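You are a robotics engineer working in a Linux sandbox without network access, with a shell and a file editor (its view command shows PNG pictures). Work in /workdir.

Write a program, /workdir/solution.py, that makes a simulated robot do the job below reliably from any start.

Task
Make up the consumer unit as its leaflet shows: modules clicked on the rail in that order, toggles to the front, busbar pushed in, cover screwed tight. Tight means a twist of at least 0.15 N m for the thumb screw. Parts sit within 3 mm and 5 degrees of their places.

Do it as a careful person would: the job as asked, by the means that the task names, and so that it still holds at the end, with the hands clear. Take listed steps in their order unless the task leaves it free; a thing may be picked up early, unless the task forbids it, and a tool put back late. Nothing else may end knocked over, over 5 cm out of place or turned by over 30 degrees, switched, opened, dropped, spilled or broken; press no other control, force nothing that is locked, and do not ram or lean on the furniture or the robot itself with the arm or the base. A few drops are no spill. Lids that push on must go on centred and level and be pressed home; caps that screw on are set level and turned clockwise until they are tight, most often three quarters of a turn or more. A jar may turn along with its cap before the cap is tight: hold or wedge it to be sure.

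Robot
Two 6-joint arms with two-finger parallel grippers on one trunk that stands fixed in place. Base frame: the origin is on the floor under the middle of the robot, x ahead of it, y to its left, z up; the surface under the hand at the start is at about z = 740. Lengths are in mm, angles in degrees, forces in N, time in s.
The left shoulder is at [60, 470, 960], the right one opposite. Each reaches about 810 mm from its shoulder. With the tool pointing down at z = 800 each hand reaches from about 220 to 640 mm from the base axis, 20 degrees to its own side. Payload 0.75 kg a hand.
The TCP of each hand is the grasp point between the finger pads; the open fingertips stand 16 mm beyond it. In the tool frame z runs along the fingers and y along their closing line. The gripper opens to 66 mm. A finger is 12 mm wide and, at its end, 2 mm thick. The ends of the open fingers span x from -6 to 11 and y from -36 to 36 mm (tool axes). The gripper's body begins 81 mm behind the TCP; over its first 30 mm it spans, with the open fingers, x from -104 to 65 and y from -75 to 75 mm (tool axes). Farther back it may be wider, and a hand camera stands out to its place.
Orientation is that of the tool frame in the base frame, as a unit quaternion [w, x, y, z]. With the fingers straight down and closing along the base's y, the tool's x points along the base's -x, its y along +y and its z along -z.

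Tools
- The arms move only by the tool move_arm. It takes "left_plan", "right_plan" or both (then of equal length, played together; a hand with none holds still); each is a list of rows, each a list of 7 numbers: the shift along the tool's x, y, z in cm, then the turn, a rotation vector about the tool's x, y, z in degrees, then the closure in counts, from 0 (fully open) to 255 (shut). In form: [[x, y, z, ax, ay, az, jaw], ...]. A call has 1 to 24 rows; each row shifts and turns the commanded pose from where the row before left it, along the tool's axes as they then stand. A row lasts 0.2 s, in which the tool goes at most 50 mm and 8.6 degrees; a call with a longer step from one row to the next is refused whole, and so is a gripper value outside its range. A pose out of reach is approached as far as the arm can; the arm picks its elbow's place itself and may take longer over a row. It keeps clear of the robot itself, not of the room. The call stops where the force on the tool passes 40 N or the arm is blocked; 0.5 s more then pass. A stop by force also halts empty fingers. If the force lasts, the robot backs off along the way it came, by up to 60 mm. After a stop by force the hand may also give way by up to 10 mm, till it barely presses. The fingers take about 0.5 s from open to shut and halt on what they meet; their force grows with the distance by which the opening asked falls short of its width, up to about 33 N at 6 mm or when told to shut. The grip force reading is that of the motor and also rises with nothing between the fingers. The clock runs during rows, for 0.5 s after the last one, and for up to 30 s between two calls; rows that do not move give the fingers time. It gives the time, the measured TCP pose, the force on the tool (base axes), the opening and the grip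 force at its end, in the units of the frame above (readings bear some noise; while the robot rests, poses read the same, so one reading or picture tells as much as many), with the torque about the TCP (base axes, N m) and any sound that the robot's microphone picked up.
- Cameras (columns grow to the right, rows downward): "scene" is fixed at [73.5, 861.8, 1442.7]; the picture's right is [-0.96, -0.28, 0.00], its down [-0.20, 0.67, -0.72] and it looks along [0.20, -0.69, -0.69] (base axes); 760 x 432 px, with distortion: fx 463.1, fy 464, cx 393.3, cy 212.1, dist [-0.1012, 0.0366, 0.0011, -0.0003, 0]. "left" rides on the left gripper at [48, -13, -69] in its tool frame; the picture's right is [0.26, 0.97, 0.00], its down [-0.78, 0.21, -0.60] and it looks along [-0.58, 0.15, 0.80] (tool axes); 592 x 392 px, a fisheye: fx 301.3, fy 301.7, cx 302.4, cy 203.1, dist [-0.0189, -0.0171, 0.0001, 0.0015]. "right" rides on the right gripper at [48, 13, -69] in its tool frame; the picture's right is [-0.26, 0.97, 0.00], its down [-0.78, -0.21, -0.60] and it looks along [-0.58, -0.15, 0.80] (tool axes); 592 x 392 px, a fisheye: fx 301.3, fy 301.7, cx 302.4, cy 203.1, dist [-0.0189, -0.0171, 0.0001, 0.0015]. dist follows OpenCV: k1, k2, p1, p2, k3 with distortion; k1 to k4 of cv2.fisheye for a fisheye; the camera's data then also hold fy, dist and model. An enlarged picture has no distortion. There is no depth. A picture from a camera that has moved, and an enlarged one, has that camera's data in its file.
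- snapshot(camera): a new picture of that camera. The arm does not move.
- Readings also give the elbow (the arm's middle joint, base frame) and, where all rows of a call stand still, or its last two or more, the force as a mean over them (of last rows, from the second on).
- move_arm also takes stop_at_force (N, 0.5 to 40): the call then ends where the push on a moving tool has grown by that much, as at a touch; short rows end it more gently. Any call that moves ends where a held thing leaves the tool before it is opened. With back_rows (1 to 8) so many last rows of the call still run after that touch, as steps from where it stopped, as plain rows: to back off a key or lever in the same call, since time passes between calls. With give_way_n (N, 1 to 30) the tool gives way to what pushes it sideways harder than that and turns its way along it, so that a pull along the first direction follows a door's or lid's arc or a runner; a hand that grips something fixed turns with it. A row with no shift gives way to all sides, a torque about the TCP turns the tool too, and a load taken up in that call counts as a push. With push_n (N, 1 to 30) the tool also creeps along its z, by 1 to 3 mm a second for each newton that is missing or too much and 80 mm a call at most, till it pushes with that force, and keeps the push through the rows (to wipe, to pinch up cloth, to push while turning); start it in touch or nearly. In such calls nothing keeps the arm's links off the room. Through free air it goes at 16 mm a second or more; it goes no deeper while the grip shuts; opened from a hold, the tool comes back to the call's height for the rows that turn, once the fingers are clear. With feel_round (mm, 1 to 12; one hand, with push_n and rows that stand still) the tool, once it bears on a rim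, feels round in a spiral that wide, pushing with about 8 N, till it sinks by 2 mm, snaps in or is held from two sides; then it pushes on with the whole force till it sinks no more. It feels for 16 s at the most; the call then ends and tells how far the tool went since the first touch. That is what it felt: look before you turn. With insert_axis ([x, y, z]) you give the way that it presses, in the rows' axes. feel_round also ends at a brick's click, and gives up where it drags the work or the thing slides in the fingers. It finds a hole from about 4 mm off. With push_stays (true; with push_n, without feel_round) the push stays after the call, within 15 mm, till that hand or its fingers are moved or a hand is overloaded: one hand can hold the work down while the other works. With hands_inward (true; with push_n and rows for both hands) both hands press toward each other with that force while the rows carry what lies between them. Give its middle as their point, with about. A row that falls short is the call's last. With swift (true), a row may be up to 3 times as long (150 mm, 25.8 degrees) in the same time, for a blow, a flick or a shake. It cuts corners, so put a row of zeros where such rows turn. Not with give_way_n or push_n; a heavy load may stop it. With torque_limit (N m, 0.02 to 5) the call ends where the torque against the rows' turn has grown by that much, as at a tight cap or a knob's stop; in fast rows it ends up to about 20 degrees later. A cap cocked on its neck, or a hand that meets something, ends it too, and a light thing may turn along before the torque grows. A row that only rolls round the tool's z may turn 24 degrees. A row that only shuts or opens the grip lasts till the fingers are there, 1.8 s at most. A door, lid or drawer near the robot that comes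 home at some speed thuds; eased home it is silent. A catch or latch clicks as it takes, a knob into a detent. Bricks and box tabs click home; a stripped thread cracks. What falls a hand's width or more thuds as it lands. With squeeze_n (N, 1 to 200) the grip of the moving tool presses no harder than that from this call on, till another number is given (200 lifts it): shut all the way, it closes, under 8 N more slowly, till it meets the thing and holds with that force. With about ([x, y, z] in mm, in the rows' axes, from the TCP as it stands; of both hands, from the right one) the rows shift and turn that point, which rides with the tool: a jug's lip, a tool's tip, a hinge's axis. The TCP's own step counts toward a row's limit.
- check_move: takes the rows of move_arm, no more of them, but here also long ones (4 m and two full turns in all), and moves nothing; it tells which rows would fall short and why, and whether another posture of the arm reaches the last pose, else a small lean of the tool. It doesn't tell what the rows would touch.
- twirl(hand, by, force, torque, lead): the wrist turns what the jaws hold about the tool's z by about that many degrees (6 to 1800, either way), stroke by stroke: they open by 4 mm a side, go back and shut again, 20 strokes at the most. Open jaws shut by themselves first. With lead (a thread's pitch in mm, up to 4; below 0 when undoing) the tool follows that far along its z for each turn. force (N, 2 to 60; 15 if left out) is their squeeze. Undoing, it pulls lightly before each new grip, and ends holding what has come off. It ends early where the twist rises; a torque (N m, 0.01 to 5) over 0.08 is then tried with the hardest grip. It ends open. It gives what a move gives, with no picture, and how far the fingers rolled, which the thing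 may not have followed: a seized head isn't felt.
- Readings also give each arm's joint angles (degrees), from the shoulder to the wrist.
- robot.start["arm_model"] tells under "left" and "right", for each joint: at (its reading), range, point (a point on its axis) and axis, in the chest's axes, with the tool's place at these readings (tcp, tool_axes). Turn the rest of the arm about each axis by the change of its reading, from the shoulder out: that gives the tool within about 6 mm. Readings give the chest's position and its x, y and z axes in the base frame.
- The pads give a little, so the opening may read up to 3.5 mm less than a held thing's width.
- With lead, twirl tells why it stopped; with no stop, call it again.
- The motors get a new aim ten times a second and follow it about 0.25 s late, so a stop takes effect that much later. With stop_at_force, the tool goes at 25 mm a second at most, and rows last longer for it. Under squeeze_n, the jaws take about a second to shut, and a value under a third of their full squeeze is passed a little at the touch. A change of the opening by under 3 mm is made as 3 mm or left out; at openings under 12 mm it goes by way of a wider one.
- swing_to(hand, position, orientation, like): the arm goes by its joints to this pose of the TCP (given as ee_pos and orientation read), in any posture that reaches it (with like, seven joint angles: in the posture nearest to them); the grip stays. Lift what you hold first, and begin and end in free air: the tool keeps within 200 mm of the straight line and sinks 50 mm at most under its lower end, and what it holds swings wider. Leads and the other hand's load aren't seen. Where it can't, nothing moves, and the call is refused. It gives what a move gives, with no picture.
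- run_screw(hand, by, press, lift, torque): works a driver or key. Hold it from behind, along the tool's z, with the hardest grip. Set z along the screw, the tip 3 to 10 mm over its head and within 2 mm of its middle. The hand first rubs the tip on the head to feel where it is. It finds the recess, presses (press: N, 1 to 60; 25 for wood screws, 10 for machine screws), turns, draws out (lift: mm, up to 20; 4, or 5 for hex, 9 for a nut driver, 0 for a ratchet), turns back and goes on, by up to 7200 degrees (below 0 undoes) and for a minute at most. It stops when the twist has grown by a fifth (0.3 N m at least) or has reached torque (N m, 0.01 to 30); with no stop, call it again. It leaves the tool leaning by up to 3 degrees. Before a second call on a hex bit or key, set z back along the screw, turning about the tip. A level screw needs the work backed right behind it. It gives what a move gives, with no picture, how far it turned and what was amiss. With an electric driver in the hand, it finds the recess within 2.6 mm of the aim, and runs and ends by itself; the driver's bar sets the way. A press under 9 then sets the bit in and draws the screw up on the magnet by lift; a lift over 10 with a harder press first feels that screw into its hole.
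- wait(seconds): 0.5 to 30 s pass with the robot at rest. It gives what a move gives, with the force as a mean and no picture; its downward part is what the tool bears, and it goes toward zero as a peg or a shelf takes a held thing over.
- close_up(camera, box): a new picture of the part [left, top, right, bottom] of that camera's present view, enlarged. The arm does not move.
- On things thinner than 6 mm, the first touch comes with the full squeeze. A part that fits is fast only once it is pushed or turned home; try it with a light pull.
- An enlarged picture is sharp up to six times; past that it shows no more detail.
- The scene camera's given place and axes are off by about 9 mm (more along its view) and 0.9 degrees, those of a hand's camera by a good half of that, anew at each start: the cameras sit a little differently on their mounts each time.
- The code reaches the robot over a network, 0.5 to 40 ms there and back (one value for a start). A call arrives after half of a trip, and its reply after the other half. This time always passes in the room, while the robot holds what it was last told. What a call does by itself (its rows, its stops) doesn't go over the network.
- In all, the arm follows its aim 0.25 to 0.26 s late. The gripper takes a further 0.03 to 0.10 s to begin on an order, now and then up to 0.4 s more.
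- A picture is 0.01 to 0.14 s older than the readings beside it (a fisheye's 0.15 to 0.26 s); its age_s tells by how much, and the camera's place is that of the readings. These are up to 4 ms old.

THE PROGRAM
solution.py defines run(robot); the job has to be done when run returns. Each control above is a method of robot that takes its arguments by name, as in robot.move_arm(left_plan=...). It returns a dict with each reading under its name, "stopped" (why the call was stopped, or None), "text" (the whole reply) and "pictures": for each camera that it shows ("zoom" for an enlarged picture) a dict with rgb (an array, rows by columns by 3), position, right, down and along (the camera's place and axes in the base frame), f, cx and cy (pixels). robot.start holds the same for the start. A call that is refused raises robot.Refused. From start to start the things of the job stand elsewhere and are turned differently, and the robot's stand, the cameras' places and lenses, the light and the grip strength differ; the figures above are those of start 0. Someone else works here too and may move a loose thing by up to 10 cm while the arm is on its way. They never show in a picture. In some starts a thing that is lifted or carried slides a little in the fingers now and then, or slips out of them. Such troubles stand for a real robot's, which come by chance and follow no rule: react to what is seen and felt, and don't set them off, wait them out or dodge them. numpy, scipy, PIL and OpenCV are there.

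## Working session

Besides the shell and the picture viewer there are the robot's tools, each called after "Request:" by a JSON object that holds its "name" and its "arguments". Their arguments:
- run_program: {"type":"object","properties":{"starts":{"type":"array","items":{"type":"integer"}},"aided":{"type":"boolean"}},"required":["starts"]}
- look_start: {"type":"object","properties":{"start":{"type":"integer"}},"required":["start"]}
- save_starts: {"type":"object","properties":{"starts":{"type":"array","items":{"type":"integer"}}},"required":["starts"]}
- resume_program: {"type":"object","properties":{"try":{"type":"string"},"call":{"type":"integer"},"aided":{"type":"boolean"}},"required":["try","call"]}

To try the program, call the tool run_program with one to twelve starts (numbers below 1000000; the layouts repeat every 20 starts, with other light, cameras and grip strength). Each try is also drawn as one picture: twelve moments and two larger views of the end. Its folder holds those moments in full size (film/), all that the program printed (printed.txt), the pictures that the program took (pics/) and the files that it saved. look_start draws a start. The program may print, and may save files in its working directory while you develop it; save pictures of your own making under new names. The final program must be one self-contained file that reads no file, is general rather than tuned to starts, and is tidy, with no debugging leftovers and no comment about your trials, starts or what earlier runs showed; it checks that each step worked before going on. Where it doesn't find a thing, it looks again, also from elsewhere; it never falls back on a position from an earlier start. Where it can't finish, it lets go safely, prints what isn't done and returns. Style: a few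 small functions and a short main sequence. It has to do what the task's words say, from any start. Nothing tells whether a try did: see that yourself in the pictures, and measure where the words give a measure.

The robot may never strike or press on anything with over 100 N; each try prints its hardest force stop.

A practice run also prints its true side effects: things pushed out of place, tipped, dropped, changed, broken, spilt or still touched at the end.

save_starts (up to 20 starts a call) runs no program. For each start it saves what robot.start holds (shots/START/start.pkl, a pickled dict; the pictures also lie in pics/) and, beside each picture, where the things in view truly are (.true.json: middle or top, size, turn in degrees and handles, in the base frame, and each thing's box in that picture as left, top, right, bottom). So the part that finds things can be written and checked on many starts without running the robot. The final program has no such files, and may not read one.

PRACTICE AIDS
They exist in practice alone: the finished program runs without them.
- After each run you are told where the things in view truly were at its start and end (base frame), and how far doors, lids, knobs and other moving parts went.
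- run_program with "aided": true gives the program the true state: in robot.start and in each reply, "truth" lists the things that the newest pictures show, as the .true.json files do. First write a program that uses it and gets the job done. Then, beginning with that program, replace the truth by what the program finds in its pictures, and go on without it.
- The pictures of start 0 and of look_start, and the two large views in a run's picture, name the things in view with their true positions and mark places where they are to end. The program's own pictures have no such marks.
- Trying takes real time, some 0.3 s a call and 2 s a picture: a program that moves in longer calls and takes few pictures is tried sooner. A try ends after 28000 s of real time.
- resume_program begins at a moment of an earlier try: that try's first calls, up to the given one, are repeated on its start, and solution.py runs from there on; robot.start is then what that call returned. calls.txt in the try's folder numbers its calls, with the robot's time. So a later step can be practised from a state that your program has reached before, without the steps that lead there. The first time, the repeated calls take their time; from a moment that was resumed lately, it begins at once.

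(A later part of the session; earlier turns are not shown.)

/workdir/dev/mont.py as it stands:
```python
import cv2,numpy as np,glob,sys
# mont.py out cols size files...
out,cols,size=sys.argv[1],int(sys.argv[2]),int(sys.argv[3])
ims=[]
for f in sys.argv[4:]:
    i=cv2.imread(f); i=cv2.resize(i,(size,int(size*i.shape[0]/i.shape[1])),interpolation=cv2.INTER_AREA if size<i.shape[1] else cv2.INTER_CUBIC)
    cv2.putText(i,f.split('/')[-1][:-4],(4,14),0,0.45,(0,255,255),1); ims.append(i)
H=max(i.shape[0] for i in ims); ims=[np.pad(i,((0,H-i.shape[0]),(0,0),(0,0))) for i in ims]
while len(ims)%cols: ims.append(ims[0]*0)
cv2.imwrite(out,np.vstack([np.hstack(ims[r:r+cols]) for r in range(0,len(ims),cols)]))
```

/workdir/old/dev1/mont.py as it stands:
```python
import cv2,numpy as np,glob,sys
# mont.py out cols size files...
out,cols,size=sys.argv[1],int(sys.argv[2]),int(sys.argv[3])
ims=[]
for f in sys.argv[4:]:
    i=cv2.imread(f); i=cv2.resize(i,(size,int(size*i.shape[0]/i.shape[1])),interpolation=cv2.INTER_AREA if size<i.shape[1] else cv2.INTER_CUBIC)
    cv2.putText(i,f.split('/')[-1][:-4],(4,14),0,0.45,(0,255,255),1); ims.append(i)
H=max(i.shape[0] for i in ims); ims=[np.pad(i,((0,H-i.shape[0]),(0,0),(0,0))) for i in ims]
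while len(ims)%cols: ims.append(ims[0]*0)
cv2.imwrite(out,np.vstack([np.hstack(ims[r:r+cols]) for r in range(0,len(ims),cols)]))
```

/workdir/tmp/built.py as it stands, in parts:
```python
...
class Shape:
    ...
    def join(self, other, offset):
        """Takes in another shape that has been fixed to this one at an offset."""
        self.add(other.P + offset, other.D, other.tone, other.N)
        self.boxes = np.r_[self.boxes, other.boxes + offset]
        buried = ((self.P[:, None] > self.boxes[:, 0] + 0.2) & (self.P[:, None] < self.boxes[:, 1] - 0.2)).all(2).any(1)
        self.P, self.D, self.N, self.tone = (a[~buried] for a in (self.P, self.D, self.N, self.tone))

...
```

Request:
{"name": "run_program", "arguments": {"starts": [21,22,23,26,27,30,31,33,34,38], "aided": true}}

```text
start 21: the program ran to its end; ended at 1867 s after 879 calls; force stops 0; side effects: none; picture: runs/035_start21/film.png
truly, at the start (base frame, mm): consumer unit middle [361.0, 275.0, 779.0], turned -90.0 degrees; comb busbar middle [521.0, 336.0, 756.0], turned -90.0 degrees; unit cover middle [372.0, 560.0, 778.0], turned -90.0 degrees; red main switch middle [465.0, 85.0, 785.0], turned -90.0 degrees; black trip switch middle [311.0, -134.0, 767.0], turned -114.0 degrees; blue breaker middle [465.0, -25.0, 785.0], turned -90.0 degrees; yellow breaker middle [464.0, -120.0, 785.0], turned -90.0 degrees; blue breaker middle [329.0, -75.0, 785.0], turned -90.0 degrees; green breaker middle [465.0, 25.0, 785.0], turned -90.0 degrees; yellow breaker middle [330.0, 95.0, 785.0], turned -90.0 degrees; green breaker middle [330.0, -25.0, 785.0], turned -90.0 degrees; blank module middle [464.0, -75.0, 781.0], turned -90.0 degrees; thumb screw middle [505.0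, 199.0, 765.0], turned -90.0 degrees; thumb screw middle [505.0, 146.0, 765.0], turned -90.0 degrees; consumer unit kit board middle [391.0, 275.0, 751.0], turned -90.0 degrees; consumer unit leaflet middle [675.0, 270.0, 873.0], turned -85.0 degrees
truly, at the end (base frame, mm): consumer unit middle [363.0, 274.0, 779.0], turned -90.0 degrees; comb busbar middle [335.0, 257.0, 786.0], turned -90.0 degrees; unit cover middle [365.0, 273.0, 800.0], turned -90.0 degrees; red main switch middle [378.0, 355.0, 799.0], turned -90.0 degrees; black trip switch middle [378.0, 319.0, 799.0], turned -90.0 degrees; blue breaker middle [378.0, 292.0, 799.0], turned -90.0 degrees; yellow breaker middle [378.0, 274.0, 799.0], turned -89.0 degrees; blue breaker middle [378.0, 256.0, 799.0], turned -90.0 degrees; green breaker middle [378.0, 238.0, 799.0], turned -90.0 degrees; yellow breaker middle [378.0, 220.0, 799.0], turned -90.0 degrees; green breaker middle [378.0, 202.0, 799.0], turned -90.0 degrees; blank module middle [378.0, 184.0, 795.0], turned -90.0 degrees; thumb screw middle [506.0, 199.0, 765.0], turned -90.0 degrees; thumb screw middle [506.0, 146.0, 765.0], turned -90.0 degrees; consumer unit kit board middle [392.0, 275.0, 751.0], turned -90.0 degrees
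truly, parts that move: brown mailer right inner wall turns from 90 (shut) to 0 (open) degrees: 0 at the start, 0 to 0 on the way, 0 at the end
Trouble: the busbar did not go in.
Trouble: the fingers missed the cover part.
Trouble: the cover does not sit right.
Trouble: no way to grip the cover part was found.
Trouble: no way to grip the cover part was found.
Trouble: no way to grip the cover part was found.
Trouble: no way to grip the cover part was found.
Trouble: no way to grip the cover part was found.
NOT DONE put the cover on there was too much trouble

start 22: the program ran to its end; ended at 1653 s after 921 calls; force stops 1, the hardest at 43 N; side effects: none; picture: runs/035_start22/film.png
truly, at the start (base frame, mm): consumer unit middle [336.0, 180.0, 779.0], turned -89.0 degrees; comb busbar middle [486.0, 211.0, 756.0], turned -89.0 degrees; unit cover middle [343.0, 465.0, 778.0], turned -89.0 degrees; red main switch middle [443.0, -9.0, 785.0], turned -89.0 degrees; black trip switch middle [309.0, -61.0, 785.0], turned -89.0 degrees; blue breaker middle [444.0, -119.0, 785.0], turned -89.0 degrees; yellow breaker middle [445.0, -214.0, 785.0], turned -89.0 degrees; blue breaker middle [310.0, -171.0, 785.0], turned -89.0 degrees; green breaker middle [444.0, -69.0, 785.0], turned -89.0 degrees; yellow breaker middle [308.0, -1.0, 785.0], turned -89.0 degrees; green breaker middle [309.0, -121.0, 785.0], turned -89.0 degrees; blank module middle [445.0, -169.0, 781.0], turned -89.0 degrees; thumb screw middle [482.0, 106.0, 765.0], turned -89.0 degrees; thumb screw middle [482.0, 53.0, 765.0], turned -89.0 degrees; consumer unit leaflet middle [679.0, 245.0, 873.0], turned -96.0 degrees; consumer unit kit board middle [366.0,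 180.0, 751.0], turned -89.0 degrees
truly, at the end (base frame, mm): consumer unit middle [340.0, 177.0, 779.0], turned -89.0 degrees; comb busbar middle [298.0, 155.0, 786.0], turned -89.0 degrees; unit cover middle [344.0, 464.0, 778.0], turned -89.0 degrees; red main switch middle [354.0, 258.0, 799.0], turned -90.0 degrees; black trip switch middle [355.0, 222.0, 799.0], turned -89.0 degrees; blue breaker middle [355.0, 195.0, 799.0], turned -89.0 degrees; yellow breaker middle [355.0, 177.0, 799.0], turned -89.0 degrees; blue breaker middle [356.0, 159.0, 799.0], turned -89.0 degrees; green breaker middle [356.0, 141.0, 799.0], turned -89.0 degrees; yellow breaker middle [356.0, 123.0, 799.0], turned -88.0 degrees; green breaker middle [356.0, 105.0, 799.0], turned -89.0 degrees; blank module middle [356.0, 86.0, 796.0], turned -89.0 degrees; thumb screw middle [483.0, 105.0, 765.0], turned -89.0 degrees; thumb screw middle [484.0, 52.0, 765.0], turned -89.0 degrees; consumer unit kit board middle [367.0, 179.0, 751.0], turned -89.0 degrees
Trouble: the blue module did not click.
Trouble: the left arm was stopped: stopped in row 2 (left hand): the force on the tool passed its limit at 43 N (the readings are from after the stop); the commanded pose is now the measured one.
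Trouble: the blue module did not click.
Trouble: the blue module did not click.
Trouble: the green module did not click.
Trouble: the busbar lies askew.
Trouble: no way to grip the busbar part was found.
Trouble: no way to grip the busbar part was found.
Trouble: no way to grip the busbar part was found.
Trouble: no way to grip the busbar part was found.
Trouble: no way to grip the busbar part was found.
Trouble: no way to grip the busbar part was found.
NOT DONE push the busbar in there was too much trouble

start 23: the program ran to its end; ended at 1246 s after 726 calls; force stops 2, the hardest at 63 N; side effects: none; picture: runs/035_start23/film.png
truly, at the start (base frame, mm): consumer unit middle [333.0, 316.0, 779.0], turned -90.0 degrees; comb busbar middle [463.0, 350.0, 756.0], turned -90.0 degrees; unit cover middle [322.0, 604.0, 778.0], turned -90.0 degrees; red main switch middle [420.0, 129.0, 785.0], turned -90.0 degrees; black trip switch middle [285.0, 79.0, 785.0], turned -90.0 degrees; blue breaker middle [420.0, 19.0, 785.0], turned -90.0 degrees; yellow breaker middle [421.0, -76.0, 785.0], turned -90.0 degrees; blue breaker middle [285.0, -31.0, 785.0], turned -90.0 degrees; green breaker middle [420.0, 69.0, 785.0], turned -90.0 degrees; yellow breaker middle [285.0, 139.0, 785.0], turned -90.0 degrees; green breaker middle [285.0, 19.0, 785.0], turned -90.0 degrees; blank module middle [420.0, -31.0, 781.0], turned -90.0 degrees; thumb screw middle [459.0, 245.0, 765.0], turned -90.0 degrees; thumb screw middle [459.0, 192.0, 765.0], turned -90.0 degrees; consumer unit kit board middle [344.0, 319.0, 751.0], turned -90.0 degrees; consumer unit leaflet middle [622.0, 383.0, 873.0], turned -89.0 degrees
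truly, at the end (base frame, mm): consumer unit middle [335.0, 315.0, 779.0], turned -90.0 degrees; comb busbar middle [297.0, 297.0, 786.0], turned -90.0 degrees; unit cover middle [323.0, 604.0, 778.0], turned -90.0 degrees; red main switch middle [349.0, 396.0, 799.0], turned -90.0 degrees; black trip switch middle [350.0, 360.0, 799.0], turned -90.0 degrees; blue breaker middle [350.0, 333.0, 799.0], turned -89.0 degrees; yellow breaker middle [350.0, 315.0, 799.0], turned -89.0 degrees; blue breaker middle [350.0, 297.0, 799.0], turned -90.0 degrees; green breaker middle [350.0, 279.0, 799.0], turned -90.0 degrees; yellow breaker middle [350.0, 261.0, 799.0], turned -90.0 degrees; green breaker middle [351.0, 243.0, 799.0], turned -90.0 degrees; blank module middle [350.0, 224.0, 795.0], turned -90.0 degrees; thumb screw middle [467.0, 718.0, 761.0], turned 29.0 degrees; thumb screw middle [460.0, 191.0, 765.0], turned -90.0 degrees; consumer unit kit board middle [344.0, 319.0, 751.0], turned -90.0 degrees
truly, parts that move: brown mailer right inner wall turns from 90 (shut) to 0 (open) degrees: 0 at the start, 0 to 0 on the way, 0 at the end
Trouble: the green module did not click.
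Trouble: the blank module did not click.
Trouble: the left arm was stopped: stopped in row 2 (left hand): the force on the tool passed its limit at 63 N (the readings are from after the stop); the commanded pose is now the measured one.
Trouble: the left arm was stopped: stopped in row 2 (left hand): the force on the tool passed its limit at 49 N (the readings are from after the stop); the commanded pose is now the measured one.
Trouble: no way to grip the busbar part was found.
Trouble: no way to grip the busbar part was found.
Trouble: the busbar lies askew.
Trouble: no way to grip the busbar part was found.
Trouble: no way to grip the busbar part was found.
NOT DONE push the busbar in there was too much trouble

start 26: the program ran to its end; ended at 1072 s after 457 calls; force stops 0; side effects: none; picture: runs/035_start26/film.png
truly, at the start (base frame, mm): consumer unit middle [298.0, 120.0, 779.0], turned -90.0 degrees; comb busbar middle [448.0, 150.0, 756.0], turned -90.0 degrees; unit cover middle [308.0, 405.0, 778.0], turned -90.0 degrees; red main switch middle [317.0, -286.0, 767.0], turned -65.0 degrees; black trip switch middle [268.0, -120.0, 785.0], turned -90.0 degrees; blue breaker middle [403.0, -180.0, 785.0], turned -90.0 degrees; yellow breaker middle [403.0, -275.0, 785.0], turned -90.0 degrees; blue breaker middle [268.0, -230.0, 785.0], turned -90.0 degrees; green breaker middle [403.0, -130.0, 785.0], turned -90.0 degrees; yellow breaker middle [268.0, -60.0, 785.0], turned -90.0 degrees; green breaker middle [268.0, -180.0, 785.0], turned -90.0 degrees; blank module middle [403.0, -230.0, 781.0], turned -90.0 degrees; thumb screw middle [443.0, 45.0, 765.0], turned -90.0 degrees; thumb screw middle [443.0, -8.0, 765.0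], turned -90.0 degrees; consumer unit kit board middle [328.0, 120.0, 751.0], turned -90.0 degrees; consumer unit leaflet middle [640.0, 36.0, 873.0], turned -84.0 degrees
truly, at the end (base frame, mm): consumer unit middle [298.0, 120.0, 779.0], turned -90.0 degrees; comb busbar middle [448.0, 150.0, 756.0], turned -90.0 degrees; unit cover middle [308.0, 405.0, 778.0], turned -90.0 degrees; red main switch middle [331.0, -270.0, 779.0], turned -121.0 degrees; black trip switch middle [440.0, 461.0, 785.0], turned -180.0 degrees; blue breaker middle [464.0, -101.0, 785.0], turned -180.0 degrees; yellow breaker middle [204.0, -81.0, 785.0], turned -180.0 degrees; blue breaker middle [303.0, -22.0, 785.0], turned 90.0 degrees; green breaker middle [416.0, 200.0, 785.0], turned -179.0 degrees; yellow breaker middle [268.0, -60.0, 785.0], turned -90.0 degrees; green breaker middle [444.0, 280.0, 785.0], turned 31.0 degrees; blank module middle [324.0, 440.0, 781.0], turned -180.0 degrees; thumb screw middle [443.0, 45.0, 765.0], turned -90.0 degrees; thumb screw middle [443.0, -8.0, 765.0], turned -90.0 degrees; consumer unit kit board middle [328.0, 120.0, 751.0], turned -90.0 degrees; consumer unit leaflet middle [640.0, 36.0, 873.0], turned -84.0 degrees
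truly, parts that move: brown mailer right inner wall turns from 90 (shut) to 0 (open) degrees: 0 at the start, 0 to 0 on the way, 0 at the end
Trouble: the red part could not be brought into the left hand.
Trouble: no way to grip the red part was found.
Trouble: the right arm was stopped: stopped in row 8 (right hand): the held thing left the tool; the commanded pose is now the measured one.
Trouble: no red part was found.
Trouble: no red part was found.
Trouble: no red part was found.
Trouble: no red part was found.
NOT DONE click the red module on there was too much trouble

start 27: the program ran to its end; ended at 2499 s after 1367 calls; force stops 1, the hardest at 41 N; side effects: none; picture: runs/035_start27/film.png
truly, at the start (base frame, mm): consumer unit middle [349.0, 153.0, 779.0], turned -88.0 degrees; comb busbar middle [498.0, 187.0, 756.0], turned -88.0 degrees; unit cover middle [351.0, 438.0, 778.0], turned -88.0 degrees; red main switch middle [459.0, -34.0, 785.0], turned -88.0 degrees; black trip switch middle [384.0, -261.0, 767.0], turned -78.0 degrees; blue breaker middle [463.0, -144.0, 785.0], turned -88.0 degrees; yellow breaker middle [465.0, -239.0, 785.0], turned -88.0 degrees; blue breaker middle [329.0, -198.0, 785.0], turned -88.0 degrees; green breaker middle [461.0, -94.0, 785.0], turned -88.0 degrees; yellow breaker middle [324.0, -28.0, 785.0], turned -88.0 degrees; green breaker middle [328.0, -148.0, 785.0], turned -88.0 degrees; blank module middle [464.0, -194.0, 781.0], turned -88.0 degrees; thumb screw middle [496.0, 82.0, 765.0], turned -88.0 degrees; thumb screw middle [498.0, 29.0, 765.0], turned -88.0 degrees; consumer unit kit board middle [379.0, 154.0, 751.0], turned -88.0 degrees; consumer unit leaflet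 middle [689.0, 56.0, 873.0], turned -94.0 degrees
truly, at the end (base frame, mm): consumer unit middle [351.0, 152.0, 779.0], turned -89.0 degrees; comb busbar middle [323.0, 133.0, 786.0], turned -89.0 degrees; unit cover middle [353.0, 150.0, 800.0], turned -89.0 degrees; red main switch middle [365.0, 233.0, 799.0], turned -89.0 degrees; black trip switch middle [365.0, 197.0, 799.0], turned -89.0 degrees; blue breaker middle [366.0, 170.0, 799.0], turned -89.0 degrees; yellow breaker middle [366.0, 152.0, 799.0], turned -89.0 degrees; blue breaker middle [367.0, 134.0, 799.0], turned -89.0 degrees; green breaker middle [367.0, 116.0, 799.0], turned -89.0 degrees; yellow breaker middle [367.0, 98.0, 799.0], turned -89.0 degrees; green breaker middle [368.0, 80.0, 799.0], turned -89.0 degrees; blank module middle [368.0, 62.0, 795.0], turned -89.0 degrees; thumb screw middle [278.0, 235.0, 814.0], turned 41.0 degrees; thumb screw middle [281.0, 65.0, 814.0], turned -166.0 degrees; consumer unit kit board middle [381.0, 153.0, 751.0], turned -88.0 degrees; consumer unit leaflet middle [689.0, 56.0, 873.0], turned -94.0 degrees
truly, parts that move: brown mailer right inner wall turns from 90 (shut) to 0 (open) degrees: 0 at the start, 0 to 0 on the way, 0 at the end
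Trouble: the blue module did not click.
Trouble: the left arm was stopped: stopped in row 2 (left hand): the force on the tool passed its limit at 41 N (the readings are from after the stop); the commanded pose is now the measured one.
Trouble: the blue module did not click.
Trouble: the blue module did not click.
Trouble: the blue module did not click.
Trouble: the green module did not click.
Trouble: the green module did not click.
Trouble: the fingers missed the busbar part.
Trouble: the busbar lies askew.

start 30: the program ran to its end; ended at 286 s after 146 calls; force stops 8, the hardest at 58 N; side effects: ways trip is still touched; ways breaker1 is still touched; picture: runs/035_start30/film.png
truly, at the start (base frame, mm): consumer unit middle [334.0, 139.0, 779.0], turned -90.0 degrees; comb busbar middle [484.0, 194.0, 756.0], turned -68.0 degrees; unit cover middle [346.0, 424.0, 778.0], turned -90.0 degrees; red main switch middle [438.0, -51.0, 785.0], turned -90.0 degrees; black trip switch middle [286.0, -273.0, 767.0], turned -102.0 degrees; blue breaker middle [438.0, -161.0, 785.0], turned -90.0 degrees; yellow breaker middle [438.0, -256.0, 785.0], turned -90.0 degrees; blue breaker middle [303.0, -211.0, 785.0], turned -90.0 degrees; green breaker middle [438.0, -111.0, 785.0], turned -90.0 degrees; yellow breaker middle [303.0, -41.0, 785.0], turned -90.0 degrees; green breaker middle [303.0, -161.0, 785.0], turned -90.0 degrees; blank module middle [438.0, -211.0, 781.0], turned -90.0 degrees; thumb screw middle [479.0, 63.0, 765.0], turned -90.0 degrees; thumb screw middle [479.0, 10.0, 765.0], turned -90.0 degrees; consumer unit kit board middle [364.0, 139.0, 751.0], turned -90.0 degrees; consumer unit leaflet middle [655.0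, 140.0, 873.0], turned -92.0 degrees
truly, at the end (base frame, mm): consumer unit middle [335.0, 139.0, 779.0], turned -90.0 degrees; comb busbar middle [484.0, 194.0, 756.0], turned -68.0 degrees; unit cover middle [346.0, 424.0, 778.0], turned -90.0 degrees; red main switch middle [350.0, 220.0, 799.0], turned -90.0 degrees; black trip switch middle [272.0, -340.0, 816.0], turned 30.0 degrees; blue breaker middle [438.0, -161.0, 785.0], turned -90.0 degrees; yellow breaker middle [441.0, -255.0, 785.0], turned -90.0 degrees; blue breaker middle [242.0, -41.0, 785.0], turned 180.0 degrees; green breaker middle [438.0, -111.0, 785.0], turned -90.0 degrees; yellow breaker middle [304.0, -41.0, 785.0], turned -90.0 degrees; green breaker middle [303.0, -161.0, 785.0], turned -90.0 degrees; blank module middle [438.0, -211.0, 781.0], turned -90.0 degrees; thumb screw middle [479.0, 63.0, 765.0], turned -90.0 degrees; thumb screw middle [479.0, 10.0, 765.0], turned -90.0 degrees; consumer unit kit board middle [364.0, 139.0, 751.0], turned -90.0 degrees; consumer unit leaflet middle [655.0, 140.0, 873.0], turned -92.0 degrees
Trouble: the right arm was stopped: stopped in row 10 (right hand): the force on the tool passed its limit at 46 N (the readings are from after the stop); the commanded pose is now the measured one.
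Trouble: the right arm was stopped: stopped in row 8 (right hand): the force on the tool passed its limit at 58 N (the readings are from after the stop); the commanded pose is now the measured one.
Trouble: the right arm was stopped: stopped in row 8 (right hand): the force on the tool passed its limit at 57 N (the readings are from after the stop); the commanded pose is now the measured one.
Trouble: the right arm was stopped: stopped in row 8 (right hand): the force on the tool passed its limit at 46 N (the readings are from after the stop); the commanded pose is now the measured one.
Trouble: the right arm was stopped: stopped in row 8 (right hand): the force on the tool passed its limit at 48 N (the readings are from after the stop); the commanded pose is now the measured one.
Trouble: the right arm was stopped: stopped in row 8 (right hand): the force on the tool passed its limit at 53 N (the readings are from after the stop); the commanded pose is now the measured one.
Trouble: the right arm was stopped: stopped in row 8 (right hand): the force on the tool passed its limit at 48 N (the readings are from after the stop); the commanded pose is now the measured one.
NOT DONE click the black module on there was too much trouble
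Trouble: the right arm was stopped: stopped in row 10 (right hand): the force on the tool passed its limit at 47 N (the readings are from after the stop); the commanded pose is now the measured one.

start 31: the program ran to its end; ended at 1341 s after 656 calls; force stops 0; side effects: none; picture: runs/035_start31/film.png
truly, at the start (base frame, mm): consumer unit middle [304.0, 169.0, 779.0], turned -90.0 degrees; comb busbar middle [441.0, 221.0, 756.0], turned 88.0 degrees; unit cover middle [347.0, 469.0, 778.0], turned -90.0 degrees; red main switch middle [408.0, -21.0, 785.0], turned -90.0 degrees; black trip switch middle [272.0, -70.0, 785.0], turned -90.0 degrees; blue breaker middle [407.0, -131.0, 785.0], turned -90.0 degrees; yellow breaker middle [407.0, -226.0, 785.0], turned -90.0 degrees; blue breaker middle [272.0, -180.0, 785.0], turned -90.0 degrees; green breaker middle [407.0, -81.0, 785.0], turned -90.0 degrees; yellow breaker middle [273.0, -10.0, 785.0], turned -90.0 degrees; green breaker middle [272.0, -130.0, 785.0], turned -90.0 degrees; blank module middle [407.0, -181.0, 781.0], turned -90.0 degrees; thumb screw middle [448.0, 94.0, 765.0], turned -90.0 degrees; thumb screw middle [448.0, 41.0, 765.0], turned -90.0 degrees; consumer unit kit board middle [334.0, 169.0, 751.0], turned -90.0 degrees; consumer unit leaflet middle [623.0, 286.0, 873.0], turned -91.0 degrees
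truly, at the end (base frame, mm): consumer unit middle [305.0, 168.0, 779.0], turned -90.0 degrees; comb busbar middle [441.0, 220.0, 756.0], turned 88.0 degrees; unit cover middle [348.0, 469.0, 778.0], turned -90.0 degrees; red main switch middle [321.0, 249.0, 799.0], turned -90.0 degrees; black trip switch middle [320.0, 213.0, 799.0], turned -90.0 degrees; blue breaker middle [320.0, 186.0, 799.0], turned -90.0 degrees; yellow breaker middle [320.0, 168.0, 799.0], turned -90.0 degrees; blue breaker middle [361.0, 424.0, 785.0], turned 179.0 degrees; green breaker middle [408.0, -81.0, 785.0], turned -90.0 degrees; yellow breaker middle [273.0, -11.0, 785.0], turned -90.0 degrees; green breaker middle [273.0, -131.0, 785.0], turned -90.0 degrees; blank module middle [407.0, -181.0, 781.0], turned -90.0 degrees; thumb screw middle [449.0, 93.0, 765.0], turned -90.0 degrees; thumb screw middle [448.0, 40.0, 765.0], turned -90.0 degrees; consumer unit kit board middle [334.0, 169.0, 751.0], turned -90.0 degrees; consumer unit leaflet middle [623.0, 286.0, 873.0], turned -91.0 degrees
Trouble: the blue module did not click.
Trouble: the blue module did not click.
Trouble: no blue part was found.
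Trouble: no blue part was found.
Trouble: no blue part was found.
Trouble: no blue part was found.
Trouble: no blue part was found.
NOT DONE click the blue module on there was too much trouble

start 33: the program ran to its end; ended at 1284 s after 678 calls; force stops 2, the hardest at 40 N; side effects: ways screw0 is still touched; picture: runs/035_start33/film.png
truly, at the start (base frame, mm): consumer unit middle [303.0, 269.0, 779.0], turned -92.0 degrees; comb busbar middle [454.0, 294.0, 756.0], turned -92.0 degrees; unit cover middle [353.0, 550.0, 778.0], turned 76.0 degrees; red main switch middle [297.0, -160.0, 765.0], turned -92.0 degrees; black trip switch middle [266.0, 30.0, 785.0], turned -92.0 degrees; blue breaker middle [399.0, -35.0, 785.0], turned -92.0 degrees; yellow breaker middle [396.0, -130.0, 785.0], turned -92.0 degrees; blue breaker middle [262.0, -80.0, 785.0], turned -92.0 degrees; green breaker middle [400.0, 15.0, 785.0], turned -92.0 degrees; yellow breaker middle [267.0, 90.0, 785.0], turned -92.0 degrees; green breaker middle [264.0, -30.0, 785.0], turned -92.0 degrees; blank module middle [397.0, -85.0, 781.0], turned -92.0 degrees; thumb screw middle [446.0, 189.0, 765.0], turned -92.0 degrees; thumb screw middle [444.0, 136.0, 765.0], turned -92.0 degrees; consumer unit leaflet middle [628.0, 268.0, 873.0], turned -93.0 degrees; consumer unit kit board middle [333.0, 268.0, 751.0], turned -92.0 degrees
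truly, at the end (base frame, mm): consumer unit middle [304.0, 268.0, 779.0], turned -92.0 degrees; comb busbar middle [261.0, 251.0, 786.0], turned -91.0 degrees; unit cover middle [353.0, 550.0, 778.0], turned 76.0 degrees; red main switch middle [322.0, 348.0, 799.0], turned -92.0 degrees; black trip switch middle [321.0, 312.0, 799.0], turned -92.0 degrees; blue breaker middle [320.0, 285.0, 799.0], turned -92.0 degrees; yellow breaker middle [319.0, 267.0, 799.0], turned -91.0 degrees; blue breaker middle [319.0, 249.0, 799.0], turned -92.0 degrees; green breaker middle [318.0, 231.0, 799.0], turned -92.0 degrees; yellow breaker middle [318.0, 213.0, 799.0], turned -92.0 degrees; green breaker middle [317.0, 195.0, 799.0], turned -92.0 degrees; blank module middle [316.0, 176.0, 795.0], turned -92.0 degrees; thumb screw middle [445.0, 190.0, 857.0], turned -92.0 degrees; thumb screw middle [444.0, 136.0, 765.0], turned -92.0 degrees; consumer unit kit board middle [333.0, 267.0, 751.0], turned -92.0 degrees; consumer unit leaflet middle [628.0, 268.0, 873.0], turned -93.0 degrees
truly, parts that move: brown mailer right inner wall turns from 90 (shut) to 0 (open) degrees: 0 at the start, 0 to 0 on the way, 0 at the end
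Trouble: the left arm was stopped: stopped in row 10 (left hand): the force on the tool passed its limit at 40 N (the readings are from after the stop); the commanded pose is now the measured one.
Trouble: the right arm was stopped: stopped in row 2 (right hand): the force on the tool passed its limit at 40 N (the readings are from after the stop); the commanded pose is now the measured one.
Trouble: no blue part was found.
Trouble: the blue part is not where it was.
Trouble: the fingers missed the busbar part.
Trouble: the busbar lies askew.
Trouble: no way to grip the busbar part was found.
Trouble: no way to grip the busbar part was found.
Trouble: no way to grip the busbar part was found.
Trouble: no way to grip the busbar part was found.
Trouble: there is no room to put the screw part down.
NOT DONE push the busbar in there was too much trouble
Trouble: there is no room to put the screw part down.

start 34: the program ran to its end; ended at 1034 s after 612 calls; force stops 0; side effects: none; picture: runs/035_start34/film.png
truly, at the start (base frame, mm): consumer unit middle [356.0, 166.0, 779.0], turned -89.0 degrees; comb busbar middle [505.0, 199.0, 756.0], turned -89.0 degrees; unit cover middle [360.0, 451.0, 778.0], turned -89.0 degrees; red main switch middle [465.0, -22.0, 785.0], turned -89.0 degrees; black trip switch middle [331.0, -75.0, 785.0], turned -89.0 degrees; blue breaker middle [467.0, -132.0, 785.0], turned -89.0 degrees; yellow breaker middle [469.0, -227.0, 785.0], turned -89.0 degrees; blue breaker middle [333.0, -185.0, 785.0], turned -89.0 degrees; green breaker middle [466.0, -82.0, 785.0], turned -89.0 degrees; yellow breaker middle [330.0, -15.0, 785.0], turned -89.0 degrees; green breaker middle [332.0, -135.0, 785.0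], turned -89.0 degrees; blank module middle [468.0, -182.0, 781.0], turned -89.0 degrees; thumb screw middle [502.0, 94.0, 765.0], turned -89.0 degrees; thumb screw middle [504.0, 9.0, 760.0], turned 170.0 degrees; consumer unit kit board middle [386.0, 166.0, 751.0], turned -89.0 degrees; consumer unit leaflet middle [699.0, 82.0, 873.0], turned -91.0 degrees
truly, at the end (base frame, mm): consumer unit middle [359.0, 164.0, 779.0], turned -89.0 degrees; comb busbar middle [506.0, 198.0, 756.0], turned -89.0 degrees; unit cover middle [361.0, 450.0, 778.0], turned -89.0 degrees; red main switch middle [507.0, 427.0, 785.0], turned -178.0 degrees; black trip switch middle [332.0, -75.0, 785.0], turned -89.0 degrees; blue breaker middle [468.0, -132.0, 785.0], turned -89.0 degrees; yellow breaker middle [470.0, -227.0, 785.0], turned -89.0 degrees; blue breaker middle [334.0, -185.0, 785.0], turned -89.0 degrees; green breaker middle [467.0, -82.0, 785.0], turned -89.0 degrees; yellow breaker middle [331.0, -15.0, 785.0], turned -89.0 degrees; green breaker middle [333.0, -135.0, 785.0], turned -89.0 degrees; blank module middle [469.0, -182.0, 781.0], turned -89.0 degrees; thumb screw middle [503.0, 93.0, 765.0], turned -89.0 degrees; thumb screw middle [505.0, 10.0, 761.0], turned 79.0 degrees; consumer unit kit board middle [387.0, 166.0, 751.0], turned -89.0 degrees; consumer unit leaflet middle [699.0, 82.0, 873.0], turned -91.0 degrees
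Trouble: the red module did not click.
Trouble: the red module did not click.
Trouble: the red module did not click.
Trouble: the red module did not click.
Trouble: the red module did not click.
Trouble: the red module did not click.
Trouble: the red module did not click.
NOT DONE click the red module on there was too much trouble

start 38: the program ran to its end; ended at 1156 s after 543 calls; force stops 0; side effects: none; picture: runs/035_start38/film.png
truly, at the start (base frame, mm): consumer unit middle [337.0, 132.0, 779.0], turned -91.0 degrees; comb busbar middle [486.0, 185.0, 756.0], turned 69.0 degrees; unit cover middle [352.0, 417.0, 778.0], turned -91.0 degrees; red main switch middle [440.0, -60.0, 785.0], turned -91.0 degrees; black trip switch middle [304.0, -108.0, 785.0], turned -91.0 degrees; blue breaker middle [438.0, -170.0, 785.0], turned -91.0 degrees; yellow breaker middle [437.0, -264.0, 785.0], turned -91.0 degrees; blue breaker middle [302.0, -218.0, 785.0], turned -91.0 degrees; green breaker middle [439.0, -120.0, 785.0], turned -91.0 degrees; yellow breaker middle [305.0, -48.0, 785.0], turned -91.0 degrees; green breaker middle [303.0, -168.0, 785.0], turned -91.0 degrees; blank module middle [437.0, -220.0, 781.0], turned -91.0 degrees; thumb screw middle [481.0, 55.0, 765.0], turned -91.0 degrees; thumb screw middle [481.0, 2.0, 765.0], turned -91.0 degrees; consumer unit kit board middle [367.0, 132.0, 751.0], turned -91.0 degrees; consumer unit leaflet middle [674.0, 169.0, 873.0], turned -85.0 degrees
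truly, at the end (base frame, mm): consumer unit middle [338.0, 132.0, 779.0], turned -91.0 degrees; comb busbar middle [486.0, 185.0, 756.0], turned 69.0 degrees; unit cover middle [352.0, 417.0, 778.0], turned -91.0 degrees; red main switch middle [354.0, 213.0, 799.0], turned -91.0 degrees; black trip switch middle [353.0, 177.0, 799.0], turned -91.0 degrees; blue breaker middle [353.0, 150.0, 799.0], turned -91.0 degrees; yellow breaker middle [353.0, 132.0, 799.0], turned -90.0 degrees; blue breaker middle [296.0, -201.0, 786.0], turned -91.0 degrees; green breaker middle [439.0, -120.0, 785.0], turned -91.0 degrees; yellow breaker middle [305.0, -48.0, 785.0], turned -91.0 degrees; green breaker middle [303.0, -167.0, 785.0], turned -91.0 degrees; blank module middle [437.0, -220.0, 781.0], turned -91.0 degrees; thumb screw middle [481.0, 55.0, 765.0], turned -91.0 degrees; thumb screw middle [481.0, 2.0, 765.0], turned -91.0 degrees; consumer unit kit board middle [368.0, 131.0, 751.0], turned -91.0 degrees; consumer unit leaflet middle [674.0, 169.0, 873.0], turned -85.0 degrees
Trouble: the right arm was stopped: stopped in row 6 (right hand): the held thing left the tool; the commanded pose is now the measured one.
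Trouble: the right arm was stopped: stopped in row 6 (right hand): the held thing left the tool; the commanded pose is now the measured one.
Trouble: no blue part was found.
Trouble: no blue part was found.
Trouble: no blue part was found.
Trouble: no blue part was found.
Trouble: no blue part was found.
NOT DONE click the blue module on there was too much trouble
```

```bash
cd /workdir; cut -c1-170 runs/035_start34/dev.log | grep -v "^found" | head -75
```

```text
spot 240 0.92 [357.09 144.57 751.63  -3.29  -1.04 -90.26] 1
cal left [ 30. -22. 136.  37.  41.  73.] score 0.88 [11.13 13.7  11.13 -1.62 -2.82  1.7 ] 2
cal left [53. 13. 87.  2. 76. 63.] score 0.90 [ 0.13  0.66 -1.58  0.09  0.49  0.09] 3
cal left [25. 22. 76. 25. 93.  8.] score 0.94 [-0.71  0.24 -0.37 -0.03  0.17  0.  ] 4
cal left [ 64.   8.  96. -19.  76. -31.] score 0.93 [ 1.39  0.26  0.84 -0.03 -0.13 -0.2 ] 5
cal left [ 48.  33.  54.  -3. 105. -50.] score 0.93 [-0.68  0.22  0.15  0.03 -0.01 -0.04] 6
offsets [-0.   -0.    0.45 -1.34  2.19  2.13] flange [ 0.02 -0.17 -0.13 -0.13 -0.2  -0.01] worst 0.7 unit [349.06 168.15 747.66   0.     0.   -88.55]
STEP 0 find the parts
cal right [ 57.   6. 102.  33.  32. 100.] score 0.91 [ -3.54 -15.47 -15.74  -1.68   2.41  -0.75] 11
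cal right [ 30.  40.  50.  52.  83. 101.] score 0.93 [-0.55 -1.   -6.14 -1.85  0.75 -0.5 ] 12
cal right [62. 32. 64. 12. 57. 95.] score 0.90 [ 3.54 -0.6  -0.23  0.03 -0.13 -0.05] 13
cal right [46.  6. 98. 36. 58. 10.] score 0.94 [-2.51  0.28 -0.67 -0.22  0.45  0.55] 14
cal right [ 58.  33.  53.   4.  82. -39.] score 0.95 [ 2.22  0.15  1.42 -0.31 -0.27 -0.14] 15
offsets [ 0.77 -0.15 -0.2   1.45 -1.82 -2.96] flange [ 0.48 -0.25 -0.79 -0.13 -0.21 -0.01] worst 2.2 unit [350.86 170.15 747.68   0.     0.   -88.17]
board [(np.float64(0.56), array([ 0.47, 30.84,  0.25])), (np.float64(0.49), array([-106.33,   30.83,    0.17])), (np.float64(0.47), array([-147.22,   30.74,    0.12])), (
CHECKPOINT 1 call 50
STEP 1 click the red module on
TAKE red left [459.78 -19.08 747.68  -0.    -0.   -88.51] tool z [ 0.01 -0.37 -0.93] (44.8, 62, 1, False) t 82.5
  refind red 0.89 [-0.92  1.32 -0.53 -0.18 -0.21 -0.05] 1
  settled [ 0.15 -0.51 -0.1  -0.03 -0.25  0.05]
  held red 0.80 [ 0.32  0.47 -0.07  0.27  0.23 -0.06] w 44.4 2
  grip vs plan [ 0.59  0.49  0.24  0.02  0.2  -0.11]
 put down [-300.  107.    0.    0.   -0.  -90.] 10.264769728970439
 above [ 0.08 -2.62  7.26 -0.38 -0.31  0.01] 140.6
 touch [ 0.12 -0.75 -0.43  0.07 -0.24 -0.05] [6.4, 0.7, 7.6] 143.9
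TAKE red left [ 476.81  474.25  747.68   -0.      0.   -178.  ] tool z [ 0. -0. -1.] (44.8, 62, 0, True) t 147.6
  refind red 0.82 [-0.25  0.06 -1.34 -0.06  0.13 -0.09] 3
  settled [-0.33  0.63 -0.49  0.13  0.15  0.49]
  held red 0.68 [-0.22  0.61 -0.31  0.29  0.19 -0.19] w 44.4 4
  grip vs plan [-0.83  0.34 -0.18 -0.41  0.52  0.31]
  held red 0.79 [-0.03  0.18  0.37 -0.26 -0.26  0.17] w 44.4 5
  refind unit 0.95 [-0.93  0.03 -0.53 -0.    0.08  0.01] 6
 off [ 2.64  4.32 87.09  0.49  0.95 -0.45]
  held red 0.73 [ 0.71 -0.04  3.01  0.1   0.66 -0.17] w 44.4 7
  refind unit 0.90 [ 0.19 -0.73  1.06 -0.03 -0.12 -0.01] 8
 off [ 5.34  1.93 25.79  0.19 -0.49  0.2 ]
  held red 0.75 [ 0.02  0.12  0.27 -0.17  0.09 -0.15] w 44.4 9
  refind unit 0.89 [ 1.55  0.63 -0.54  0.07 -0.31  0.08] 10
 off [ 0.02  1.05 11.32 -0.54 -0.15  0.19]
 touch [-0.61  0.91  8.24 -0.44 -0.09  0.19] [1.5, -0.4, 3.3] 176.7
 slid [ 1.96  2.73  5.85  0.65 -0.43 -0.6 ] [6.3, -6.0, 5.1]
 press 8 [ 1.86  2.54  4.91  0.82 -0.57 -0.4 ] [5.9, -5.1, 10.0] 
 press 12 [ 1.78  2.44  4.91  0.82 -0.57 -0.32] [3.6, -3.8, 14.2] 
 press 16 [ 1.93  2.59  4.68  1.   -0.72 -0.21] [1.6, -2.6, 17.1] 
 press 20 [ 2.78  3.56  3.99  1.54 -1.16 -0.16] [7.6, -5.3, 22.8] 
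 press 24 [ 3.02  4.75  3.32  1.79 -1.42 -0.17] [6.2, -4.2, 26.1] 
 press 28 [ 3.72  5.84  2.7   2.11 -1.68 -0.05] [6.7, -5.5, 28.5] 
  held red 0.74 [-1.64  3.68 -1.76 -3.7  -1.42 -0.07] w 44.9 11
  refind unit 0.90 [-2.46  0.49 -1.01  0.02  0.33 -0.07] 12
 off [ 4.17  7.62 35.26 -2.05  0.33  0.53]
  held red 0.79 [ 0.    0.16  0.17 -0.1  -0.1   0.11] w 44.9 13
  refind unit 0.90 [ 1.05 -0.78  1.43  0.02 -0.07  0.04] 14
 off [ 2.67  1.47 14.11  0.36 -0.52 -0.32]
 touch [ 1.98  0.42  8.25  0.17 -0.4  -0.35] [0.7, -0.8, 3.6] 198.4
 slid [ 1.62  0.47  0.98  0.57 -0.2  -0.16] [3.7, -3.4, 8.7]
 press 8 [ 2.14  0.14 -0.67  0.77 -0.53 -0.21] [-3.6, 0.6, 8.0] 
 press 12 [ 2.2  -0.11 -1.45  0.86 -0.65 -0.32] [-2.9, -0.7, 18.6] 
 press 16 [ 2.78  0.09 -1.7   0.99 -0.99 -0.36] [-0.2, 0.6, 21.1] 
 press 20 [ 2.93  0.42 -2.23  1.19 -1.13 -0.36] [-1.8, -0.4, 22.7] 
 press 24 [ 3.59  1.16 -2.47  1.41 -1.32 -0.37] [0.3, -0.8, 30.8] 
 press 28 [ 3.89  1.38 -3.02  1.49 -1.54 -0.39] [-1.7, 0.6, 35.2] 
  held red 0.75 [-1.82  1.27 -1.16 -1.33 -1.63 -0.21] w 45.3 15
  refind unit 0.92 [-0.96  0.6  -1.33 -0.    0.13  0.04] 16
 off [ 4.7   5.06 33.37  0.09  0.48  0.01]
  held red 0.78 [-0.03  0.12 -0.05 -0.13 -0.06  0.02] w 45.3 17
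  refind unit 0.90 [ 1.09 -0.95  1.4   0.   -0.12 -0.08] 18
 off [ 0.17  1.57 12.21  0.09 -0.05  0.09]
 touch [-0.99  1.33  7.06  0.01 -0.02 -0.05] [1.3, -1.6, 3.8] 218.8
 slid [ 2.19  4.    5.25  0.77 -0.57 -0.25] [6.3, -6.5, 2.7]
 press 8 [ 2.53  3.3   4.04  0.91 -0.85 -0.41] [4.5, -4.1, 8.8] 
 press 12 [ 2.57  3.53  4.01  1.11 -0.98 -0.39] [4.4, -4.5, 15.2] 
 press 16 [ 3.06  3.43  3.88  1.12 -1.28 -0.45] [3.5, -4.7, 19.9] 
 press 20 [ 3.28  3.48  3.75  1.27 -1.45 -0.46] [-0.1, -0.6, 20.5] 
 press 24 [ 3.54  4.01  3.02  1.5  -1.71 -0.39] [6.0, -4.3, 27.1] 
 press 28 [ 4.24  5.48  2.66  1.74 -2.18 -0.26] [6.5, -5.2, 27.7] 
```

```bash
cd /workdir; cat > tmp/clk.py <<'EOF'
import re,sys,glob,numpy as np
def vec(s): return np.array([float(x) for x in re.findall(r'-?\d+\.?\d*',s)])
for r in sys.argv[1:]:
    L=open(f'/workdir/runs/{r}/dev.log').read().split('\n'); print('==',r); out=[]; name=''
    for i,l in enumerate(L):
        if l.startswith('STEP'):
            if out: print(name,' | '.join(out[:7]),'(%d)'%len(out) if len(out)>7 else '')
            out=[]; name=l.split()[4][:3] if 'click' in l else None
        if name and l.startswith(' touch') and L[i-1].startswith(' off'):
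            j=i+1; s=vec(l.split(']')[0])
            if L[j].startswith(' slid'): s=vec(L[j].split(']')[0]); j+=1
            P=[]
            while L[j].startswith(' press'): P.append(L[j]); j+=1
            last=vec(P[-1].split(']')[0]) if P else None
            out.append('%.1f,%.1f,%.1f'%tuple(s[:3])+(' S%d(%.1f)'%(last[0],last[1]) if P and 'snap' in P[-1] else ' x(%.1f)'%last[1] if P else ' -'))
    if out: print(name,' | '.join(out[:7]),'(%d)'%len(out) if len(out)>7 else '')
EOF
python3 tmp/clk.py 035_start{21,22,23,27,31,33,34,38}
```

```text
== 035_start21
red 2.1,1.0,-0.6 x(2.6) | -0.3,1.5,0.2 S8(-1.5) 
bla 1.1,1.5,0.1 S8(-0.1) 
blu 0.1,1.8,0.5 S8(-0.7) 
yel 1.4,1.5,0.5 x(1.9) | 1.6,0.9,0.5 x(2.6) | 3.9,1.2,-0.8 x(4.2) | 0.6,1.4,-0.2 S8(0.5) 
blu 1.2,0.8,0.5 S8(1.0) 
gre 1.0,1.6,-0.3 S8(0.2) 
yel 2.7,1.9,-0.8 x(4.1) | 2.0,1.3,-0.9 x(3.2) | 2.6,2.6,3.7 x(4.4) | 2.1,1.3,3.8 S16(0.4) 
gre 3.3,2.2,0.1 x(4.7) | 1.2,1.7,0.1 S8(0.7) 
bla 0.7,2.7,3.2 S28(0.7) 
== 035_start22
red 1.5,1.6,4.6 S20(-0.7) 
bla 2.5,0.9,-0.1 x(3.4) | 2.3,0.6,0.0 x(3.4) | 0.6,1.0,3.0 S16(-0.0) 
blu 3.1,1.2,-0.1 x(3.7) | 3.5,1.3,0.0 x(5.0) | 2.4,2.9,5.6 x(2.1) | 1.8,0.7,-0.2 x(2.0) | 2.5,0.8,-0.2 x(3.0) | 1.7,1.1,-0.3 x(2.9) | 3.1,1.3,-0.1 x(4.4) (8)
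yel 2.9,0.4,0.4 x(4.1) | 0.9,1.0,0.3 S20(1.1) 
blu 3.4,0.7,-2.0 x(4.3) | 3.0,0.6,0.2 x(5.7) | 3.9,1.3,-0.6 x(4.9) | 3.0,1.4,-0.2 x(4.9) | 2.7,0.3,-0.7 x(4.1) | 0.2,0.8,0.4 S12(-0.0) 
gre 2.9,1.3,1.1 x(4.7) | 2.1,4.2,3.7 x(3.4) | 3.8,0.5,-0.0 x(4.8) | 4.3,0.6,-1.1 x(4.9) | 2.6,2.9,4.2 x(3.5) | 2.5,0.6,-0.1 x(3.2) | 1.1,0.4,0.3 S12(0.5) 
yel 0.8,0.7,-2.3 - 
gre 4.1,4.7,4.4 x(4.3) | 3.4,1.3,-0.5 x(3.9) | 1.7,1.2,-0.1 x(2.8) | -1.2,0.3,-1.5 - 
bla -0.4,2.9,3.7 x(0.7) | -0.3,2.1,3.0 x(0.6) | 1.7,1.3,2.4 S24(1.7) 
== 035_start23
red 0.8,-0.2,0.5 S12(0.1) 
bla 1.6,0.7,0.2 x(2.5) | -0.1,0.3,1.2 S12(-0.2) 
blu 0.9,0.4,0.6 S12(-0.3) 
yel 2.0,0.3,0.7 x(2.8) | -0.0,-0.1,0.9 S12(-0.5) 
blu 1.2,0.5,0.9 S12(-0.2) 
gre 2.7,0.9,0.0 x(3.3) | 3.2,0.4,0.1 x(3.7) | 2.0,0.3,-0.0 x(2.1) | 0.4,1.6,4.6 x(-0.3) | 1.7,0.7,0.7 x(1.9) | 1.2,0.6,-0.1 S20(-0.2) 
yel 3.2,0.9,0.3 x(5.2) | -0.2,0.3,0.7 S16(-0.6) 
gre 1.4,0.5,1.1 S24(0.3) 
bla -0.7,2.3,3.5 x(-0.2) | -0.4,2.3,4.1 x(-0.4) | -0.6,3.0,3.8 x(-0.6) | 0.0,1.0,3.8 x(0.1) | -0.1,1.9,3.5 x(1.1) | 0.3,0.9,3.9 x(-0.1) | 0.6,0.9,3.4 S28(0.7) 
== 035_start27
red 1.0,0.9,0.4 S8(0.2) 
bla 2.5,2.0,3.5 x(2.9) | 1.6,0.3,0.2 S12(0.5) 
blu 1.5,1.7,1.9 S12(1.0) 
yel 1.9,3.1,3.3 x(3.4) | 1.2,-0.2,0.1 S12(0.6) 
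blu 4.5,0.4,-1.1 x(5.3) | 3.3,3.1,3.3 x(5.1) | 5.0,3.1,3.7 x(5.1) | 3.6,3.2,4.7 x(4.1) | 4.2,3.0,3.6 x(4.4) | 3.2,3.2,3.5 x(3.5) | 4.0,5.0,3.3 x(5.2) (17)
gre 4.3,4.0,2.8 x(5.0) | 5.3,2.5,4.7 x(6.0) | 3.0,-0.1,-0.1 S8(2.7) 
yel 3.4,3.6,3.3 x(4.3) | 0.7,0.4,0.3 S12(0.6) 
gre 4.3,3.1,3.3 x(5.5) | 4.6,2.9,4.9 x(5.1) | 4.0,3.2,3.7 x(4.7) | 3.3,0.1,-0.3 x(4.3) | 3.5,0.3,-1.9 x(5.2) | 5.5,3.8,5.2 x(5.9) | 5.1,3.8,4.6 x(5.0) (9)
bla 1.1,2.0,3.5 S28(1.3) 
== 035_start31
red 1.2,0.4,0.3 S12(0.3) 
bla 0.8,1.1,0.5 S12(-0.3) 
blu 2.3,0.6,-1.1 x(4.5) | 0.2,0.8,-0.1 S12(-0.1) 
yel 0.3,0.8,-0.2 S8(-0.3) 
blu 4.0,2.1,4.2 x(5.9) | 3.2,0.2,0.7 x(4.6) | 2.2,0.7,-0.6 x(3.4) | 5.0,3.7,3.5 x(6.0) | 3.8,0.2,-1.0 x(4.5) | 3.0,0.2,0.1 x(3.0) | 3.2,-0.3,-1.1 x(3.2) (8)
== 035_start33
red -0.3,-0.2,0.8 S12(-0.6) 
bla 1.9,0.2,0.8 x(3.3) | -0.6,-0.1,0.8 S12(-0.7) 
blu 0.4,-0.2,0.1 S12(-0.1) 
yel 1.6,2.3,4.8 x(2.5) | 1.1,-0.4,0.1 S12(0.2) 
blu 1.0,-0.2,0.3 S8(0.4) 
gre 1.4,2.0,4.8 x(2.2) | 0.6,-0.1,0.4 S12(0.3) 
yel 1.6,-0.0,0.4 S16(0.7) 
gre 1.7,1.7,4.0 x(3.2) | 2.2,2.5,5.0 x(2.3) | 0.8,0.1,0.2 S8(0.7) 
bla 0.3,1.0,3.6 S28(3.8) 
== 035_start34
red 2.0,2.7,5.8 x(3.7) | 1.6,0.5,1.0 x(3.9) | 2.2,4.0,5.2 x(4.2) | 3.5,3.3,5.1 x(4.7) | 3.5,3.3,5.3 x(3.7) | 1.0,3.3,4.1 x(2.6) | 3.1,0.8,-0.9 x(3.2) (28)
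== 035_start38
red 3.0,1.6,0.4 x(3.8) | 0.9,1.4,1.2 S16(0.7) 
bla 0.3,1.8,1.1 S12(0.3) 
blu 1.2,0.6,-0.5 S16(1.1) 
yel 0.9,0.9,1.4 S12(0.9) 
```

```bash
cd /workdir; python3 dev/mont.py tmp/m.jpg 3 560 runs/035_start34/ov/00{4,5,7,9}_held.jpg runs/035_start34/ov/010_unit.jpg runs/035_start34/ov/014_unit.jpg
```

```text
(no output)
```

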